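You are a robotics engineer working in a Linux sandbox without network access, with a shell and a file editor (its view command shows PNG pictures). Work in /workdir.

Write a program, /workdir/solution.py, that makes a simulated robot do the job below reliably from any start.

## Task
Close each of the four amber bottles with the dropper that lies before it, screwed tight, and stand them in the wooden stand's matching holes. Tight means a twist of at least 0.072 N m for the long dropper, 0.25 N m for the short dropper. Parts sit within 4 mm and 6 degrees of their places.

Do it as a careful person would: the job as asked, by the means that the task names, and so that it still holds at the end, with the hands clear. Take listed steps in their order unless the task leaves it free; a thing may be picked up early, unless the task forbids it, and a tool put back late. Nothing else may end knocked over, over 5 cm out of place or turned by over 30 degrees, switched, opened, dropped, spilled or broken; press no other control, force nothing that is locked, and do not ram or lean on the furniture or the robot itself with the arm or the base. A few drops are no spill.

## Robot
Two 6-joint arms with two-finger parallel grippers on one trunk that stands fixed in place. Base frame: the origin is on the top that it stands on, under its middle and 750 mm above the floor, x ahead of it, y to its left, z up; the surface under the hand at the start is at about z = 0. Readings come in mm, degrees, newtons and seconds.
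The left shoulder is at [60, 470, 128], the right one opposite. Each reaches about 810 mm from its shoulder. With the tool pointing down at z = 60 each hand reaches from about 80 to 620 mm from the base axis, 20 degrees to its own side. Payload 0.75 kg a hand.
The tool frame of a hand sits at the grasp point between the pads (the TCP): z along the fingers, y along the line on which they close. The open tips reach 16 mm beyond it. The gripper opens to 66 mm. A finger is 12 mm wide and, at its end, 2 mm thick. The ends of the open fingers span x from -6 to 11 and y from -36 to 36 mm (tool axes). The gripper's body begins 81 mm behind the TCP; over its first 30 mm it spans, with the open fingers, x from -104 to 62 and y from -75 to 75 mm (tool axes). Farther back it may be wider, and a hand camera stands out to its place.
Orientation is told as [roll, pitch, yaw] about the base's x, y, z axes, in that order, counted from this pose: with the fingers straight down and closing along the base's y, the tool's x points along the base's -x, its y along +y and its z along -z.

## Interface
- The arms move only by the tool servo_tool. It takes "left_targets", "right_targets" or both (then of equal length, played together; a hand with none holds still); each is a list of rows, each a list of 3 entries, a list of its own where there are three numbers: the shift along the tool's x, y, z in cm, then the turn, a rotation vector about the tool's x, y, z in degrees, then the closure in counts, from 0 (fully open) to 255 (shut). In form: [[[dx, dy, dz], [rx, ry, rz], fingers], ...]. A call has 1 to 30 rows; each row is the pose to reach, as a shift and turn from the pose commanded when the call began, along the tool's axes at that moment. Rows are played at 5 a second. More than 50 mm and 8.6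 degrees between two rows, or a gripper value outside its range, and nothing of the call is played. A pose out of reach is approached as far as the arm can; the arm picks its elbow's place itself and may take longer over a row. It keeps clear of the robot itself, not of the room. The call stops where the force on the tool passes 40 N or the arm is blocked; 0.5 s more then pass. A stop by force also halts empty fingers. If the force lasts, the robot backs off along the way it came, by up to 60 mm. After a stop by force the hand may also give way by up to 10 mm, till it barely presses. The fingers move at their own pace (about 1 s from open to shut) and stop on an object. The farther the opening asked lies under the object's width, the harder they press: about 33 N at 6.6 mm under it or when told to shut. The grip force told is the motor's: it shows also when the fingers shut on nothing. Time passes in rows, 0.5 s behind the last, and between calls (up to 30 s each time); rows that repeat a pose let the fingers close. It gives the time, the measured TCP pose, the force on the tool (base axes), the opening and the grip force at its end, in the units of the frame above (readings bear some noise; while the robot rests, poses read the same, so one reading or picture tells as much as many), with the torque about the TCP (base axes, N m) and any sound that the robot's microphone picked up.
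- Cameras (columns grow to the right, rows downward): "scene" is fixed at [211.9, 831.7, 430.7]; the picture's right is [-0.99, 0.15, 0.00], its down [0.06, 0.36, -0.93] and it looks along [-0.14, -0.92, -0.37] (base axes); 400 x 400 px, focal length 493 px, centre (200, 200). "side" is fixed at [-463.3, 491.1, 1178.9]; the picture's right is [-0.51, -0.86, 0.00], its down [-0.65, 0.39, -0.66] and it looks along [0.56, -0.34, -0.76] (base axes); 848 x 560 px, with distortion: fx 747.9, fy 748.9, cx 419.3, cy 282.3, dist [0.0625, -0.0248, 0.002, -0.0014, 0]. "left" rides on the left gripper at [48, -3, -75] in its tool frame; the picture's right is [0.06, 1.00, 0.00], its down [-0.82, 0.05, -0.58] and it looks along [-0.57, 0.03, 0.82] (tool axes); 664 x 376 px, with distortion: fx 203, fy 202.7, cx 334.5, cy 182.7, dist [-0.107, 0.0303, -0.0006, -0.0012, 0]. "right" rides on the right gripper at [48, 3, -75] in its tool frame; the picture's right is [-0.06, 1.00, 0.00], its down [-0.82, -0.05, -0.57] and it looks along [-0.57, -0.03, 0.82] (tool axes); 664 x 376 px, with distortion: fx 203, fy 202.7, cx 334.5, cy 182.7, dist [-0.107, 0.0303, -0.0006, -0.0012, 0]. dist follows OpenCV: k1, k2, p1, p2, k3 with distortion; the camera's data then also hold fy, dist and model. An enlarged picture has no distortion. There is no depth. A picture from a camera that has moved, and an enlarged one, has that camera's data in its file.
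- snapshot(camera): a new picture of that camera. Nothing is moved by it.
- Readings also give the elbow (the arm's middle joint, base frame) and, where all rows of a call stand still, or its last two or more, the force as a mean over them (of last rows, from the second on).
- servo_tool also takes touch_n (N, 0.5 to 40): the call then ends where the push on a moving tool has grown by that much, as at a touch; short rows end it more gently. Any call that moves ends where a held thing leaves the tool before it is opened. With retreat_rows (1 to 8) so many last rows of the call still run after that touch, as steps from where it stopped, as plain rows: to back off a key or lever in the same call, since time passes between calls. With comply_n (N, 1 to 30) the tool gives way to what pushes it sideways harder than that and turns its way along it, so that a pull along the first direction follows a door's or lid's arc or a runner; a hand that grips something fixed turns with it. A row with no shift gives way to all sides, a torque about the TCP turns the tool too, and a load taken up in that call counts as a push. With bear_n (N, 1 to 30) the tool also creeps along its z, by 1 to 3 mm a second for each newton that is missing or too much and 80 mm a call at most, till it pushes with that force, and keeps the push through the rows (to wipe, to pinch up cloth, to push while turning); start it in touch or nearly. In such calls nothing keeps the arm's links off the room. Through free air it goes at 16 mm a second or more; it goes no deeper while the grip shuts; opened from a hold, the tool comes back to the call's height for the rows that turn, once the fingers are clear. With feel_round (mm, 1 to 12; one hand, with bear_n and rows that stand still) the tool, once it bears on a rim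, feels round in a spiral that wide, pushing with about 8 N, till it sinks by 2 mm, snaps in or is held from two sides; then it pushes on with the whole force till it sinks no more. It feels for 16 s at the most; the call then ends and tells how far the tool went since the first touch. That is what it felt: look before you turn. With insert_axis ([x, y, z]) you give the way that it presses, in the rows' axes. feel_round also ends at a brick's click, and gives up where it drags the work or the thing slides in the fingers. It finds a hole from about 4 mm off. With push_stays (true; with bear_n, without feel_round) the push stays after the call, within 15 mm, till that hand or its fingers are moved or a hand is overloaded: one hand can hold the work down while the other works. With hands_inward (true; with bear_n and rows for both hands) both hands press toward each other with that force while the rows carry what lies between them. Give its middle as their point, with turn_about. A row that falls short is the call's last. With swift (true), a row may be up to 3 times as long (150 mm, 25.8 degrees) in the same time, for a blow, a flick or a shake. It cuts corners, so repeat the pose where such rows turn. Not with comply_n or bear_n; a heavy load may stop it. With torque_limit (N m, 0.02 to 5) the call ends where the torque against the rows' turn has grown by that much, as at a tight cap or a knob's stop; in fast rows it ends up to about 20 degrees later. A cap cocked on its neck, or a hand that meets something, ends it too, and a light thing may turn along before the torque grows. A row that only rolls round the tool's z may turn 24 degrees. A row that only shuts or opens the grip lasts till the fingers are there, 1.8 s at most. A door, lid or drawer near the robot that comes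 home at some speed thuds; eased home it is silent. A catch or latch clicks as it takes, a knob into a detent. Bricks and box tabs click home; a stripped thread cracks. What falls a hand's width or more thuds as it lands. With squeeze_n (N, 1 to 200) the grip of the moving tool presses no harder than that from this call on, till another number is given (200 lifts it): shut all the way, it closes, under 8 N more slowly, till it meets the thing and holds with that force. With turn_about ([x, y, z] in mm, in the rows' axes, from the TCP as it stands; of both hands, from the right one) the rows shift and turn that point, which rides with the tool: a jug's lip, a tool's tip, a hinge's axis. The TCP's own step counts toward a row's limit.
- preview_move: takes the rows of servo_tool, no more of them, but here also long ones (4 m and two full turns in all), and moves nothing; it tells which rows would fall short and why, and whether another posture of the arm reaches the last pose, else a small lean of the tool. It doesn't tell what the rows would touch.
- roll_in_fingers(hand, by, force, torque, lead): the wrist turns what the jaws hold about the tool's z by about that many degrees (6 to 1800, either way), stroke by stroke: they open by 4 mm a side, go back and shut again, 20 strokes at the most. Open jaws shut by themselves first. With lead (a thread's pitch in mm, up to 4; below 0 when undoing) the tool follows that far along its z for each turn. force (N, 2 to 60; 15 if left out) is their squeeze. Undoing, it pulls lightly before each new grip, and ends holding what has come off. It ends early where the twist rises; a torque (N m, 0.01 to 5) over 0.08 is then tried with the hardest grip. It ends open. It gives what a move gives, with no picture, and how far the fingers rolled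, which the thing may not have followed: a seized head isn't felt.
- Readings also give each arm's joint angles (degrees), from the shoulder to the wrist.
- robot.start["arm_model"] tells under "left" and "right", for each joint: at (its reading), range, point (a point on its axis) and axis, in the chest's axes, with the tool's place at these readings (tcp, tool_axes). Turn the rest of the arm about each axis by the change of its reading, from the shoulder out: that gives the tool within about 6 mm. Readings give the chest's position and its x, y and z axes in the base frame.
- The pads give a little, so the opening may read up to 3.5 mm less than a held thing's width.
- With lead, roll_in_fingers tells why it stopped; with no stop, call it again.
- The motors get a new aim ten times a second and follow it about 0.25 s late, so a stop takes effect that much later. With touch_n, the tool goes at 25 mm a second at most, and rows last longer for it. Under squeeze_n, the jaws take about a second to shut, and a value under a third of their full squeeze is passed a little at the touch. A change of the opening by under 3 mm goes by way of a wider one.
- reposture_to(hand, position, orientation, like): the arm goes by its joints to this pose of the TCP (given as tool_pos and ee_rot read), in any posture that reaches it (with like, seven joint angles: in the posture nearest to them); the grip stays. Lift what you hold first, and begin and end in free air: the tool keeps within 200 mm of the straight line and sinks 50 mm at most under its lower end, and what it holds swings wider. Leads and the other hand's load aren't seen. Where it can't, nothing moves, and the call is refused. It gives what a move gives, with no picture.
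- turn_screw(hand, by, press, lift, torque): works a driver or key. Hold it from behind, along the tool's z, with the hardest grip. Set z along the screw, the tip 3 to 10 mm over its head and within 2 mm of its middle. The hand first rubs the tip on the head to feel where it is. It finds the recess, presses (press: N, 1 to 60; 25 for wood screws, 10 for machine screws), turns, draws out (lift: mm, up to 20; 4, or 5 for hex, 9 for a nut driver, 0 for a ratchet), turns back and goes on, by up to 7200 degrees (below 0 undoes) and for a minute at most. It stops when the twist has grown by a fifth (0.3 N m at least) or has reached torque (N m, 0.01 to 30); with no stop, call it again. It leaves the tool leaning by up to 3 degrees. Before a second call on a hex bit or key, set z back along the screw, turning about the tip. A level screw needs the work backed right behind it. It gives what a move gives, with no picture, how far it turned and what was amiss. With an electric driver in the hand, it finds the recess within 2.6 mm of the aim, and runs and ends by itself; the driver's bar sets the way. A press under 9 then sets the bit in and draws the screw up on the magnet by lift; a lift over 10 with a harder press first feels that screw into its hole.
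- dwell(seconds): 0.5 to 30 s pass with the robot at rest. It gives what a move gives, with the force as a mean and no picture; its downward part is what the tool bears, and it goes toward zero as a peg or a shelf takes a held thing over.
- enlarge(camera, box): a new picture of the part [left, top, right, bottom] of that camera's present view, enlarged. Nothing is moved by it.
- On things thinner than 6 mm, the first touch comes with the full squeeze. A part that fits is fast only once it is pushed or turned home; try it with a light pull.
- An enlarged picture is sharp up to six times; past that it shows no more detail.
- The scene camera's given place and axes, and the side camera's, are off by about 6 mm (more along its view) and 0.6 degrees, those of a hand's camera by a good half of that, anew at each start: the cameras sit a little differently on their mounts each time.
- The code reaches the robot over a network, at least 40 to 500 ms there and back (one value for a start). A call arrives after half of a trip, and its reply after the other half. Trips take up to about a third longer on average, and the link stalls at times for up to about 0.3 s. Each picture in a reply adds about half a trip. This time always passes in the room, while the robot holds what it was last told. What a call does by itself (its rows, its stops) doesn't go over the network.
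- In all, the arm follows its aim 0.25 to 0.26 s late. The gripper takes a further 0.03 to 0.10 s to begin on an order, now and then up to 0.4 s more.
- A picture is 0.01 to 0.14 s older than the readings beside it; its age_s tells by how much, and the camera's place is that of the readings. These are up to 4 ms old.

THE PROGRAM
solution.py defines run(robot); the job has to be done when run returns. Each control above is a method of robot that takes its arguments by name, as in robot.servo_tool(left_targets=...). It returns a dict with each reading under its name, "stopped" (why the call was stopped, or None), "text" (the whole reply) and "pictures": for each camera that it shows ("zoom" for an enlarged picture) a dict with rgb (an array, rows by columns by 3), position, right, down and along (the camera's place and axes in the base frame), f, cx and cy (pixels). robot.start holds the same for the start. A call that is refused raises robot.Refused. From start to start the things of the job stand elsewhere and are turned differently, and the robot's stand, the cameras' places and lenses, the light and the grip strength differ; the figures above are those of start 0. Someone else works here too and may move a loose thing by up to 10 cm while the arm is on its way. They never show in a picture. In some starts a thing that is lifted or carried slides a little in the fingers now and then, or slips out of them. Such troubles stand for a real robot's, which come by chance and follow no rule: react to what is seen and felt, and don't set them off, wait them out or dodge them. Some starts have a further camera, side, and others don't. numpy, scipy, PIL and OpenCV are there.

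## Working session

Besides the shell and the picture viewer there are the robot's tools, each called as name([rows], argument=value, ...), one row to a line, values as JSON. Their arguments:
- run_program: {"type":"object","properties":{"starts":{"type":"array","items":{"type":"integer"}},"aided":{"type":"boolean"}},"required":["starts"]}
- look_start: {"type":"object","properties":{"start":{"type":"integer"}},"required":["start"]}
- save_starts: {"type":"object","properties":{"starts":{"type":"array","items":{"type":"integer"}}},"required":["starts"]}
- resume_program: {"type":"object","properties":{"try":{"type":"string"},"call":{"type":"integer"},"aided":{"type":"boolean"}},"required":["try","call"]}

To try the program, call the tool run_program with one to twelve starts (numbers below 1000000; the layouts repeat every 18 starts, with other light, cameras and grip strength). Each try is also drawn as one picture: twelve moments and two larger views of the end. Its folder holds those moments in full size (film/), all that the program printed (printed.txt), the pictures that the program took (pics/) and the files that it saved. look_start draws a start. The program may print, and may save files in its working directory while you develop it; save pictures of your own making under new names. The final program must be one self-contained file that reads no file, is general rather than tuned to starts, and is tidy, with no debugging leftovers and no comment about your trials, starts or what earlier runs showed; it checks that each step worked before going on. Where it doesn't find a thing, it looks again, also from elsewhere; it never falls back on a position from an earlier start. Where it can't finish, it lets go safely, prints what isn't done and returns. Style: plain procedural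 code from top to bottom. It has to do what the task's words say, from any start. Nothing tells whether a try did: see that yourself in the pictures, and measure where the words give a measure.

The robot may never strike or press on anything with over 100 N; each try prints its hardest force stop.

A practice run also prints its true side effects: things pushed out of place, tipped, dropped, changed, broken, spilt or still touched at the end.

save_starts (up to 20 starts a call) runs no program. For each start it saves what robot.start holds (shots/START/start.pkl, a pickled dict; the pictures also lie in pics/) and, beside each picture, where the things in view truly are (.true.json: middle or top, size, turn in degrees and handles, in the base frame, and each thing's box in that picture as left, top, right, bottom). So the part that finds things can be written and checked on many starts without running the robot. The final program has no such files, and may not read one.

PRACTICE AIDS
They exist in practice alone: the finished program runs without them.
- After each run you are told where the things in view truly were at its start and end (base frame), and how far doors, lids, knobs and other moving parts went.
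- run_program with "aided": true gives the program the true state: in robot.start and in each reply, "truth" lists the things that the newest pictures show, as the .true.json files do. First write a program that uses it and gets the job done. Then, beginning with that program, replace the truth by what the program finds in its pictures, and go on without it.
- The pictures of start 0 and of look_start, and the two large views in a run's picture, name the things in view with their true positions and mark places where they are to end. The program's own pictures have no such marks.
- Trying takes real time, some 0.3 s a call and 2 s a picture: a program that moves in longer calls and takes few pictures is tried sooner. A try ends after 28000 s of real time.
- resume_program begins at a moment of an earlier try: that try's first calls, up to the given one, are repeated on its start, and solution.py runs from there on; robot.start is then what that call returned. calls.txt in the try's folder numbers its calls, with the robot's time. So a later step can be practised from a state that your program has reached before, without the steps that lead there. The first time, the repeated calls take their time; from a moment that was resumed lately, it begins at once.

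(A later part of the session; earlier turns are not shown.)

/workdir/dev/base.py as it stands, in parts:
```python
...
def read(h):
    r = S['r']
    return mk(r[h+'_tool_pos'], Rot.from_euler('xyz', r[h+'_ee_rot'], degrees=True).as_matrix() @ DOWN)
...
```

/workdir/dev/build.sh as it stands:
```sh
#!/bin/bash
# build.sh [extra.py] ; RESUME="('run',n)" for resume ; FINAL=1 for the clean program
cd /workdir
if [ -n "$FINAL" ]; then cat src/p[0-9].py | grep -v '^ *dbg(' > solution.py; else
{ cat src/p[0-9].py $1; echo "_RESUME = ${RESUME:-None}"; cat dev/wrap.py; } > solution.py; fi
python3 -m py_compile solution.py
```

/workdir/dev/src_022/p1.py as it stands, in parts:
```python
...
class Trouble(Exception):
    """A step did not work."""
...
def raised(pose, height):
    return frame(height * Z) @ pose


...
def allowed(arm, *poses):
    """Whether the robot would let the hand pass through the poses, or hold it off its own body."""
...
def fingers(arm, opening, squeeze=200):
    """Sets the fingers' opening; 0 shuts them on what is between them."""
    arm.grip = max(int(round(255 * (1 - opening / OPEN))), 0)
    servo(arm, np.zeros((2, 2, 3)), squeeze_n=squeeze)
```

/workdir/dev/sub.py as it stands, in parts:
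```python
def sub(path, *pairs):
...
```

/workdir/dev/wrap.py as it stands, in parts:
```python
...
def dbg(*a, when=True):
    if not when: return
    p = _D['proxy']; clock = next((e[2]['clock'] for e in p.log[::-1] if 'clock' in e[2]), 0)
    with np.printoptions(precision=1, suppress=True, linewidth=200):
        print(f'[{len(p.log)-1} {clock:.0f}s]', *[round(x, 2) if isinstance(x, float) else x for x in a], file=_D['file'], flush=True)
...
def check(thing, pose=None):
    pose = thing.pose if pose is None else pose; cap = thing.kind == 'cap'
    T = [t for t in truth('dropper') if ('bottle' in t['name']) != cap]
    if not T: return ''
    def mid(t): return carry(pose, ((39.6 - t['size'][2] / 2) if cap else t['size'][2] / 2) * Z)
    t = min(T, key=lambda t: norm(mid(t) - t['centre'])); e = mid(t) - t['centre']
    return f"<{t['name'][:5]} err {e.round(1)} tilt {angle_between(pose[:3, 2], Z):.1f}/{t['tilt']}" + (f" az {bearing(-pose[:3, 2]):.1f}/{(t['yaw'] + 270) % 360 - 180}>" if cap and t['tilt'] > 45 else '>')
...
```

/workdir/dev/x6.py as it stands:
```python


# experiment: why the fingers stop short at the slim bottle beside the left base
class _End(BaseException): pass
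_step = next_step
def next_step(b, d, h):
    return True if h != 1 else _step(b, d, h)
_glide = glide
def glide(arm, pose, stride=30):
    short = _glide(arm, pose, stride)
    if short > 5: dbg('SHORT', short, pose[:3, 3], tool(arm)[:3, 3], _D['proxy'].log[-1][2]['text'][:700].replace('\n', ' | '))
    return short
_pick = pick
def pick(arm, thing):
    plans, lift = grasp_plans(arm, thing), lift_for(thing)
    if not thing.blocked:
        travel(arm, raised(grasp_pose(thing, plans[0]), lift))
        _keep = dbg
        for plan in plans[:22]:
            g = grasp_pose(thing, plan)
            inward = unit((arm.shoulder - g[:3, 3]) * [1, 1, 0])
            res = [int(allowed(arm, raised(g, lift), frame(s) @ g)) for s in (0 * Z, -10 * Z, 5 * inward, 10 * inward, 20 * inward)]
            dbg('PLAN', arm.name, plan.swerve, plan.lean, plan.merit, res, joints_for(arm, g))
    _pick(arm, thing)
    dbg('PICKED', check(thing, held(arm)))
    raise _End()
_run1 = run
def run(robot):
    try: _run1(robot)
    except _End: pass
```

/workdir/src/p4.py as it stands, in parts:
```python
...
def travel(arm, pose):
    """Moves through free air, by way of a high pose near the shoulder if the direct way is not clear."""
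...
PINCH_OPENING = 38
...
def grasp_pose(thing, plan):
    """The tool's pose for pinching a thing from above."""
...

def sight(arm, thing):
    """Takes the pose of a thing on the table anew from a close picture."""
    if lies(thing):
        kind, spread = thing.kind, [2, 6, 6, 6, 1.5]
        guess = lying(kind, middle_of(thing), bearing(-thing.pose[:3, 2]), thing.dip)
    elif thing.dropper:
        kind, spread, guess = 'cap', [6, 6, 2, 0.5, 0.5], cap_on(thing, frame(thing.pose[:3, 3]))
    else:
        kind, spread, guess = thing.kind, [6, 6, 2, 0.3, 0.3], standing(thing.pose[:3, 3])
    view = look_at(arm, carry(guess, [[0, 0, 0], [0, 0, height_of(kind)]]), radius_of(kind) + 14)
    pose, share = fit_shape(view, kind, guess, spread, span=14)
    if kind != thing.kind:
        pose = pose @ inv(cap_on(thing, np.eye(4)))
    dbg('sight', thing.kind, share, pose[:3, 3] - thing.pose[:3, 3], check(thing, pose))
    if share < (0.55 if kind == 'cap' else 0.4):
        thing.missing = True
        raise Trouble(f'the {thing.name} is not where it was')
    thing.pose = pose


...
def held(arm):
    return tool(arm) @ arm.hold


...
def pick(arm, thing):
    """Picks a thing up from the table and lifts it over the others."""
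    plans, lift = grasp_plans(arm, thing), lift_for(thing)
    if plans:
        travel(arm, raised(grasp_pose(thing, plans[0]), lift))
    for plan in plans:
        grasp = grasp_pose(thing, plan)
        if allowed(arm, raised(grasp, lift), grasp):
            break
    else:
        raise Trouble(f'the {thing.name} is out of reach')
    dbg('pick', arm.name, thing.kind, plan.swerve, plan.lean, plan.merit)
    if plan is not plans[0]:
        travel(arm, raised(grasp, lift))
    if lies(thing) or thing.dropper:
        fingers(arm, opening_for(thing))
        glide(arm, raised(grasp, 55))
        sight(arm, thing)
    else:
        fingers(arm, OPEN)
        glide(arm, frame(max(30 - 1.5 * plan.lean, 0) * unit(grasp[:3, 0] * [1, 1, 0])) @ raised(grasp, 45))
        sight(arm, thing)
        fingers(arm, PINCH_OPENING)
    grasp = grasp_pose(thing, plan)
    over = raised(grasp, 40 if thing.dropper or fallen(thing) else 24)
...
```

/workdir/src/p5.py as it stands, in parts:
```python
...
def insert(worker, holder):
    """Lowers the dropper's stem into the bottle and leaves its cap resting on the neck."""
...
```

```bash
cd /workdir && cp -r src dev/src_030 && python3 - <<'EOF'
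import sys; sys.path.insert(0,'dev')
from sub import sub
sub('src/p4.py',
("""        if allowed(arm, raised(grasp, lift), grasp):
            break
    else:
        raise Trouble(f'the {thing.name} is out of reach')
    dbg('pick', arm.name, thing.kind, plan.swerve, plan.lean, plan.merit)
    if plan is not plans[0]:
        travel(arm, raised(grasp, lift))
""",
"""        if allowed(arm, raised(grasp, lift), grasp):
            if plan is plans[0]:
                break
            travel(arm, raised(grasp, lift))
            if allowed(arm, grasp):
                break
    else:
        raise Trouble(f'the {thing.name} is out of reach')
    dbg('pick', arm.name, thing.kind, plan.swerve, plan.lean, plan.merit)
"""),
("""        sight(arm, thing)
        fingers(arm, PINCH_OPENING)
""",
"""        sight(arm, thing)
        fingers(arm, PINCH_OPENING)
        glide(arm, raised(grasp_pose(thing, plan), 45))
"""))
EOF
diff dev/src_030/p4.py src/p4.py
python3 - <<'EOF'
s=open('/workdir/dev/x6.py').read()
a=s.index("    plans, lift = grasp_plans"); b=s.index("    _pick(arm, thing)")
s=s[:a]+s[b:]
s=s.replace("[:700]","[-260:]")
s=s.replace("""    dbg('PICKED', check(thing, held(arm)))
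    raise _End()""","""    dbg('PICKED', check(thing, held(arm)))
    if thing.kind == 'cap': raise _End()""")
open('/workdir/dev/x6.py','w').write(s)
EOF
dev/build.sh && python3 -W ignore dev/mock.py 17 3 | tail -5; dev/build.sh dev/x6.py
```

```text
209c209,213
<             break
---
>             if plan is plans[0]:
>                 break
>             travel(arm, raised(grasp, lift))
>             if allowed(arm, grasp):
>                 break
213,214d216
<     if plan is not plans[0]:
<         travel(arm, raised(grasp, lift))
223a226
>         glide(arm, raised(grasp_pose(thing, plan), 45))
17 0 352 4 []
17 1 503 4 []
3 0 365 4 []
3 1 457 4 ['reach left glide/draw_back', 'reach left swing/travel', 'reach right glide/draw_back', 'reach right swing/travel']
```

run_program(starts=[534,516,408], aided=true)

```text
start 534: the program ran to its end; ended at 200 s after 118 calls; force stops 0; side effects: bottle slim is still touched; bottle slim/cap is still touched; picture: runs/032_start534/film.png
truly, at the start (base frame, mm): large dropper bottle middle [212.0, 327.0, 56.0], turned -178.0 degrees; slim dropper bottle middle [179.0, 419.0, 29.0], turned 70.0 degrees; squat dropper bottle middle [216.0, 228.0, 28.0], turned -150.0 degrees; squat dropper bottle middle [145.0, 50.0, 28.0], turned 175.0 degrees; long dropper middle [285.0, 408.0, 8.0], turned -96.0 degrees; short dropper middle [290.0, 330.0, 10.0], turned -121.0 degrees; short dropper middle [292.0, 208.0, 10.0], turned -111.0 degrees; short dropper middle [246.0, 38.0, 10.0], turned -73.0 degrees; oil pump middle [512.0, -420.0, 183.0], slid to -0.0 (shut 0.0, open 15.0); small beaker middle [350.0, -450.0, 34.0], turned -60.0 degrees; jojoba pump bottle middle [525.0, -420.0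, 80.0], turned -90.0 degrees; small funnel middle [448.0, -553.0, 25.0], turned -50.0 degrees; large beaker middle [540.0, -585.0, 48.0], turned 110.0 degrees; glass stirring rod middle [215.0, -400.0, 3.0], turned -82.0 degrees; perfume cap middle [463.0, 284.0, 159.0], turned -82.0 degrees; wooden bottle stand middle [350.0, -260.0, 12.0], turned -90.0 degrees
truly, at the end (base frame, mm): large dropper bottle middle [212.0, 327.0, 56.0], turned -178.0 degrees; slim dropper bottle middle [254.0, -312.0, 229.0], turned 94.0 degrees; squat dropper bottle middle [216.0, 228.0, 28.0], turned -150.0 degrees; squat dropper bottle middle [145.0, 50.0, 28.0], turned 175.0 degrees; long dropper middle [285.0, 408.0, 8.0], turned -96.0 degrees; short dropper middle [289.0, 329.0, 145.0], turned -121.0 degrees; short dropper middle [292.0, 208.0, 10.0], turned -111.0 degrees; short dropper middle [246.0, 38.0, 10.0], turned -73.0 degrees; perfume cap middle [463.0, 284.0, 159.0], turned -82.0 degrees; perfume bottle middle [463.0, 284.0, 111.0], turned -82.0 degrees; organiser lid middle [493.0, 268.0, 121.0], turned to -0.0 degrees (shut 0.0, open 67.0); wooden bottle stand middle [350.0, -260.0, 12.0], turned -90.0 degrees; organiser top drawer middle [496.0, 269.0, 80.0], slid to 0.0 (shut 0.0, open 140.0); glass stirring rod middle [215.0, -400.0, 3.0], turned -82.0 degrees; small beaker middle [350.0, -450.0, 34.0], turned -60.0 degrees; organiser bottom drawer middle [495.0, 269.0, 23.0], slid to 0.0 (shut 0.0, open 140.0)
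truly, parts that move: oil pump slides from 0 (shut) to 15 (open) mm: -0 at the start, -0 to -0 on the way, -0 at the end; organiser lid turns from 0 (shut) to 67 (open) degrees: -0 at the start, -0 to -0 on the way, -0 at the end; swivel mirror turns from 0 (shut) to 180 (open) degrees: 124.1 at the start, 124.1 to 124.1 on the way, 124.1 at the end; organiser top drawer slides from 0 (shut) to 140 (open) mm: 0 at the start, 0 to 0 on the way, 0 at the end; organiser bottom drawer slides from 0 (shut) to 140 (open) mm: 0 at the start, 0 to 0 on the way, 0 at the end

start 516: the program ran to its end; ended at 167 s after 114 calls; force stops 0; side effects: bottle slim is still touched; bottle slim/cap is still touched; picture: runs/032_start516/film.png
truly, at the start (base frame, mm): large dropper bottle middle [212.0, 327.0, 56.0], turned -178.0 degrees; slim dropper bottle middle [179.0, 419.0, 29.0], turned 70.0 degrees; squat dropper bottle middle [216.0, 228.0, 28.0], turned -150.0 degrees; squat dropper bottle middle [145.0, 50.0, 28.0], turned 175.0 degrees; long dropper middle [285.0, 408.0, 8.0], turned -96.0 degrees; short dropper middle [290.0, 330.0, 10.0], turned -121.0 degrees; short dropper middle [292.0, 208.0, 10.0], turned -111.0 degrees; short dropper middle [246.0, 38.0, 10.0], turned -73.0 degrees; oil pump middle [512.0, -420.0, 183.0], slid to -0.0 (shut 0.0, open 15.0); perfume cap middle [463.0, 284.0, 159.0], turned -82.0 degrees; small beaker middle [350.0, -450.0, 34.0], turned -60.0 degrees; jojoba pump bottle middle [525.0, -420.0, 80.0], turned -90.0 degrees; perfume bottle middle [463.0, 284.0, 111.0], turned -82.0 degrees; small funnel middle [448.0, -553.0, 25.0], turned -50.0 degrees; organiser lid middle [493.0, 268.0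, 121.0], turned to -0.0 degrees (shut 0.0, open 67.0); swivel mirror middle [546.0, 269.0, 239.0], turned to 124.1 degrees (shut 0.0, open 180.0)
truly, at the end (base frame, mm): large dropper bottle middle [212.0, 327.0, 56.0], turned -178.0 degrees; slim dropper bottle middle [254.0, -313.0, 229.0], turned 94.0 degrees; squat dropper bottle middle [216.0, 228.0, 28.0], turned -150.0 degrees; squat dropper bottle middle [145.0, 50.0, 28.0], turned 175.0 degrees; long dropper middle [285.0, 408.0, 8.0], turned -96.0 degrees; short dropper middle [288.0, 330.0, 150.0], turned -122.0 degrees; short dropper middle [292.0, 208.0, 10.0], turned -111.0 degrees; short dropper middle [246.0, 38.0, 10.0], turned -73.0 degrees; perfume cap middle [463.0, 284.0, 159.0], turned -82.0 degrees; perfume bottle middle [463.0, 284.0, 111.0], turned -82.0 degrees; organiser lid middle [493.0, 268.0, 121.0], turned to -0.0 degrees (shut 0.0, open 67.0); organiser top drawer middle [496.0, 269.0, 80.0], slid to 0.0 (shut 0.0, open 140.0); wooden bottle stand middle [350.0, -260.0, 12.0], turned -90.0 degrees; glass stirring rod middle [215.0, -400.0, 3.0], turned -82.0 degrees; small beaker middle [350.0, -450.0, 34.0], turned -60.0 degrees; organiser bottom drawer middle [495.0, 269.0, 23.0], slid to 0.0 (shut 0.0, open 140.0)
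truly, parts that move: oil pump slides from 0 (shut) to 15 (open) mm: -0 at the start, -0 to -0 on the way, -0 at the end; organiser lid turns from 0 (shut) to 67 (open) degrees: -0 at the start, -0 to -0 on the way, -0 at the end; swivel mirror turns from 0 (shut) to 180 (open) degrees: 124.1 at the start, 124.1 to 124.1 on the way, 124.1 at the end; organiser top drawer slides from 0 (shut) to 140 (open) mm: 0 at the start, 0 to 0 on the way, 0 at the end; organiser bottom drawer slides from 0 (shut) to 140 (open) mm: 0 at the start, 0 to 0 on the way, 0 at the end

start 408: the program ran to its end; ended at 188 s after 114 calls; force stops 0; side effects: bottle slim is still touched; bottle slim/cap is still touched; picture: runs/032_start408/film.png
truly, at the start (base frame, mm): large dropper bottle middle [212.0, 327.0, 56.0], turned -178.0 degrees; slim dropper bottle middle [179.0, 419.0, 29.0], turned 70.0 degrees; squat dropper bottle middle [216.0, 228.0, 28.0], turned -150.0 degrees; squat dropper bottle middle [145.0, 50.0, 28.0], turned 175.0 degrees; long dropper middle [285.0, 408.0, 8.0], turned -96.0 degrees; short dropper middle [290.0, 330.0, 10.0], turned -121.0 degrees; short dropper middle [292.0, 208.0, 10.0], turned -111.0 degrees; short dropper middle [246.0, 38.0, 10.0], turned -73.0 degrees; oil pump middle [512.0, -420.0, 183.0], slid to -0.0 (shut 0.0, open 15.0); small beaker middle [350.0, -450.0, 34.0], turned -60.0 degrees; jojoba pump bottle middle [525.0, -420.0, 80.0], turned -90.0 degrees; small funnel middle [448.0, -553.0, 25.0], turned -50.0 degrees; large beaker middle [540.0, -585.0, 48.0], turned 110.0 degrees; perfume cap middle [463.0, 284.0, 159.0], turned -82.0 degrees; glass stirring rod middle [215.0, -400.0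, 3.0], turned -82.0 degrees; wooden bottle stand middle [350.0, -260.0, 12.0], turned -90.0 degrees
truly, at the end (base frame, mm): large dropper bottle middle [212.0, 327.0, 56.0], turned -178.0 degrees; slim dropper bottle middle [254.0, -312.0, 228.0], turned 93.0 degrees; squat dropper bottle middle [216.0, 228.0, 28.0], turned -150.0 degrees; squat dropper bottle middle [145.0, 50.0, 28.0], turned 175.0 degrees; long dropper middle [285.0, 408.0, 8.0], turned -96.0 degrees; short dropper middle [290.0, 330.0, 150.0], turned -123.0 degrees; short dropper middle [292.0, 208.0, 10.0], turned -111.0 degrees; short dropper middle [246.0, 38.0, 10.0], turned -73.0 degrees; perfume cap middle [463.0, 284.0, 159.0], turned -82.0 degrees; perfume bottle middle [463.0, 284.0, 111.0], turned -82.0 degrees; organiser lid middle [493.0, 268.0, 121.0], turned to -0.0 degrees (shut 0.0, open 67.0); organiser top drawer middle [496.0, 269.0, 80.0], slid to 0.0 (shut 0.0, open 140.0); wooden bottle stand middle [350.0, -260.0, 12.0], turned -90.0 degrees; glass stirring rod middle [215.0, -400.0, 3.0], turned -82.0 degrees; small beaker middle [350.0, -450.0, 34.0], turned -60.0 degrees; organiser bottom drawer middle [495.0, 269.0, 23.0], slid to 0.0 (shut 0.0, open 140.0)
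truly, parts that move: oil pump slides from 0 (shut) to 15 (open) mm: -0 at the start, -0 to -0 on the way, -0 at the end; organiser lid turns from 0 (shut) to 67 (open) degrees: -0 at the start, -0 to -0 on the way, -0 at the end; swivel mirror turns from 0 (shut) to 180 (open) degrees: 124.1 at the start, 124.1 to 124.1 on the way, 124.1 at the end; organiser top drawer slides from 0 (shut) to 140 (open) mm: 0 at the start, 0 to 0 on the way, 0 at the end; organiser bottom drawer slides from 0 (shut) to 140 (open) mm: 0 at the start, 0 to 0 on the way, 0 at the end
```

```bash
cd /workdir && for s in 534 516 408; do grep -E "SHORT|pick|TROUBLE|PICKED" runs/032_start$s/dbg.txt | cut -c1-160; done; FINAL=1 dev/build.sh && cp solution.py dev/sol_033.py && diff dev/sol_030.py solution.py; grep -c dbg solution.py
```

```text
[81 133s] pick left slim 0 0 13.49
[93 152s] PICKED <slim  err [-0.5  0.1 -0.8] tilt 1.5/2>
[109 186s] pick left cap 0 10 -0.87
[118 200s] PICKED <short err [0.6 1.  0. ] tilt 89.5/90 az -30.2/-31.0>
[81 113s] pick left slim 0 0 13.16
[90 126s] PICKED <slim  err [-0.  -0.5 -1. ] tilt 0.2/0>
[107 157s] pick left cap 0 10 0.34
[114 167s] PICKED <short err [-0.1  0.6 -1.9] tilt 90.6/91 az -30.8/-32.0>
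[79 126s] pick left slim 0 0 14.22
[88 140s] PICKED <slim  err [-0.3 -0.5 -2.4] tilt 0.2/1>
[93 156s] SHORT 5.53 [253.1 -18.9 154.3] [253.6 -21.2 149.3] _joint angles: [51.9, 17.8, 0.0, 127.6, 129.9, 64.9, -156.4] | right_elbow: [151.9, -354.3, 397.8] 
[107 177s] pick left cap 0 10 -1.38
[114 188s] PICKED <short err [ 1.1  0.5 -2. ] tilt 90.5/92 az -30.7/-33.0>
1171c1171,1175
<             break
---
>             if plan is plans[0]:
>                 break
>             travel(arm, raised(grasp, lift))
>             if allowed(arm, grasp):
>                 break
1174,1175d1177
<     if plan is not plans[0]:
<         travel(arm, raised(grasp, lift))
1184a1187
>         glide(arm, raised(grasp_pose(thing, plan), 45))
0
```

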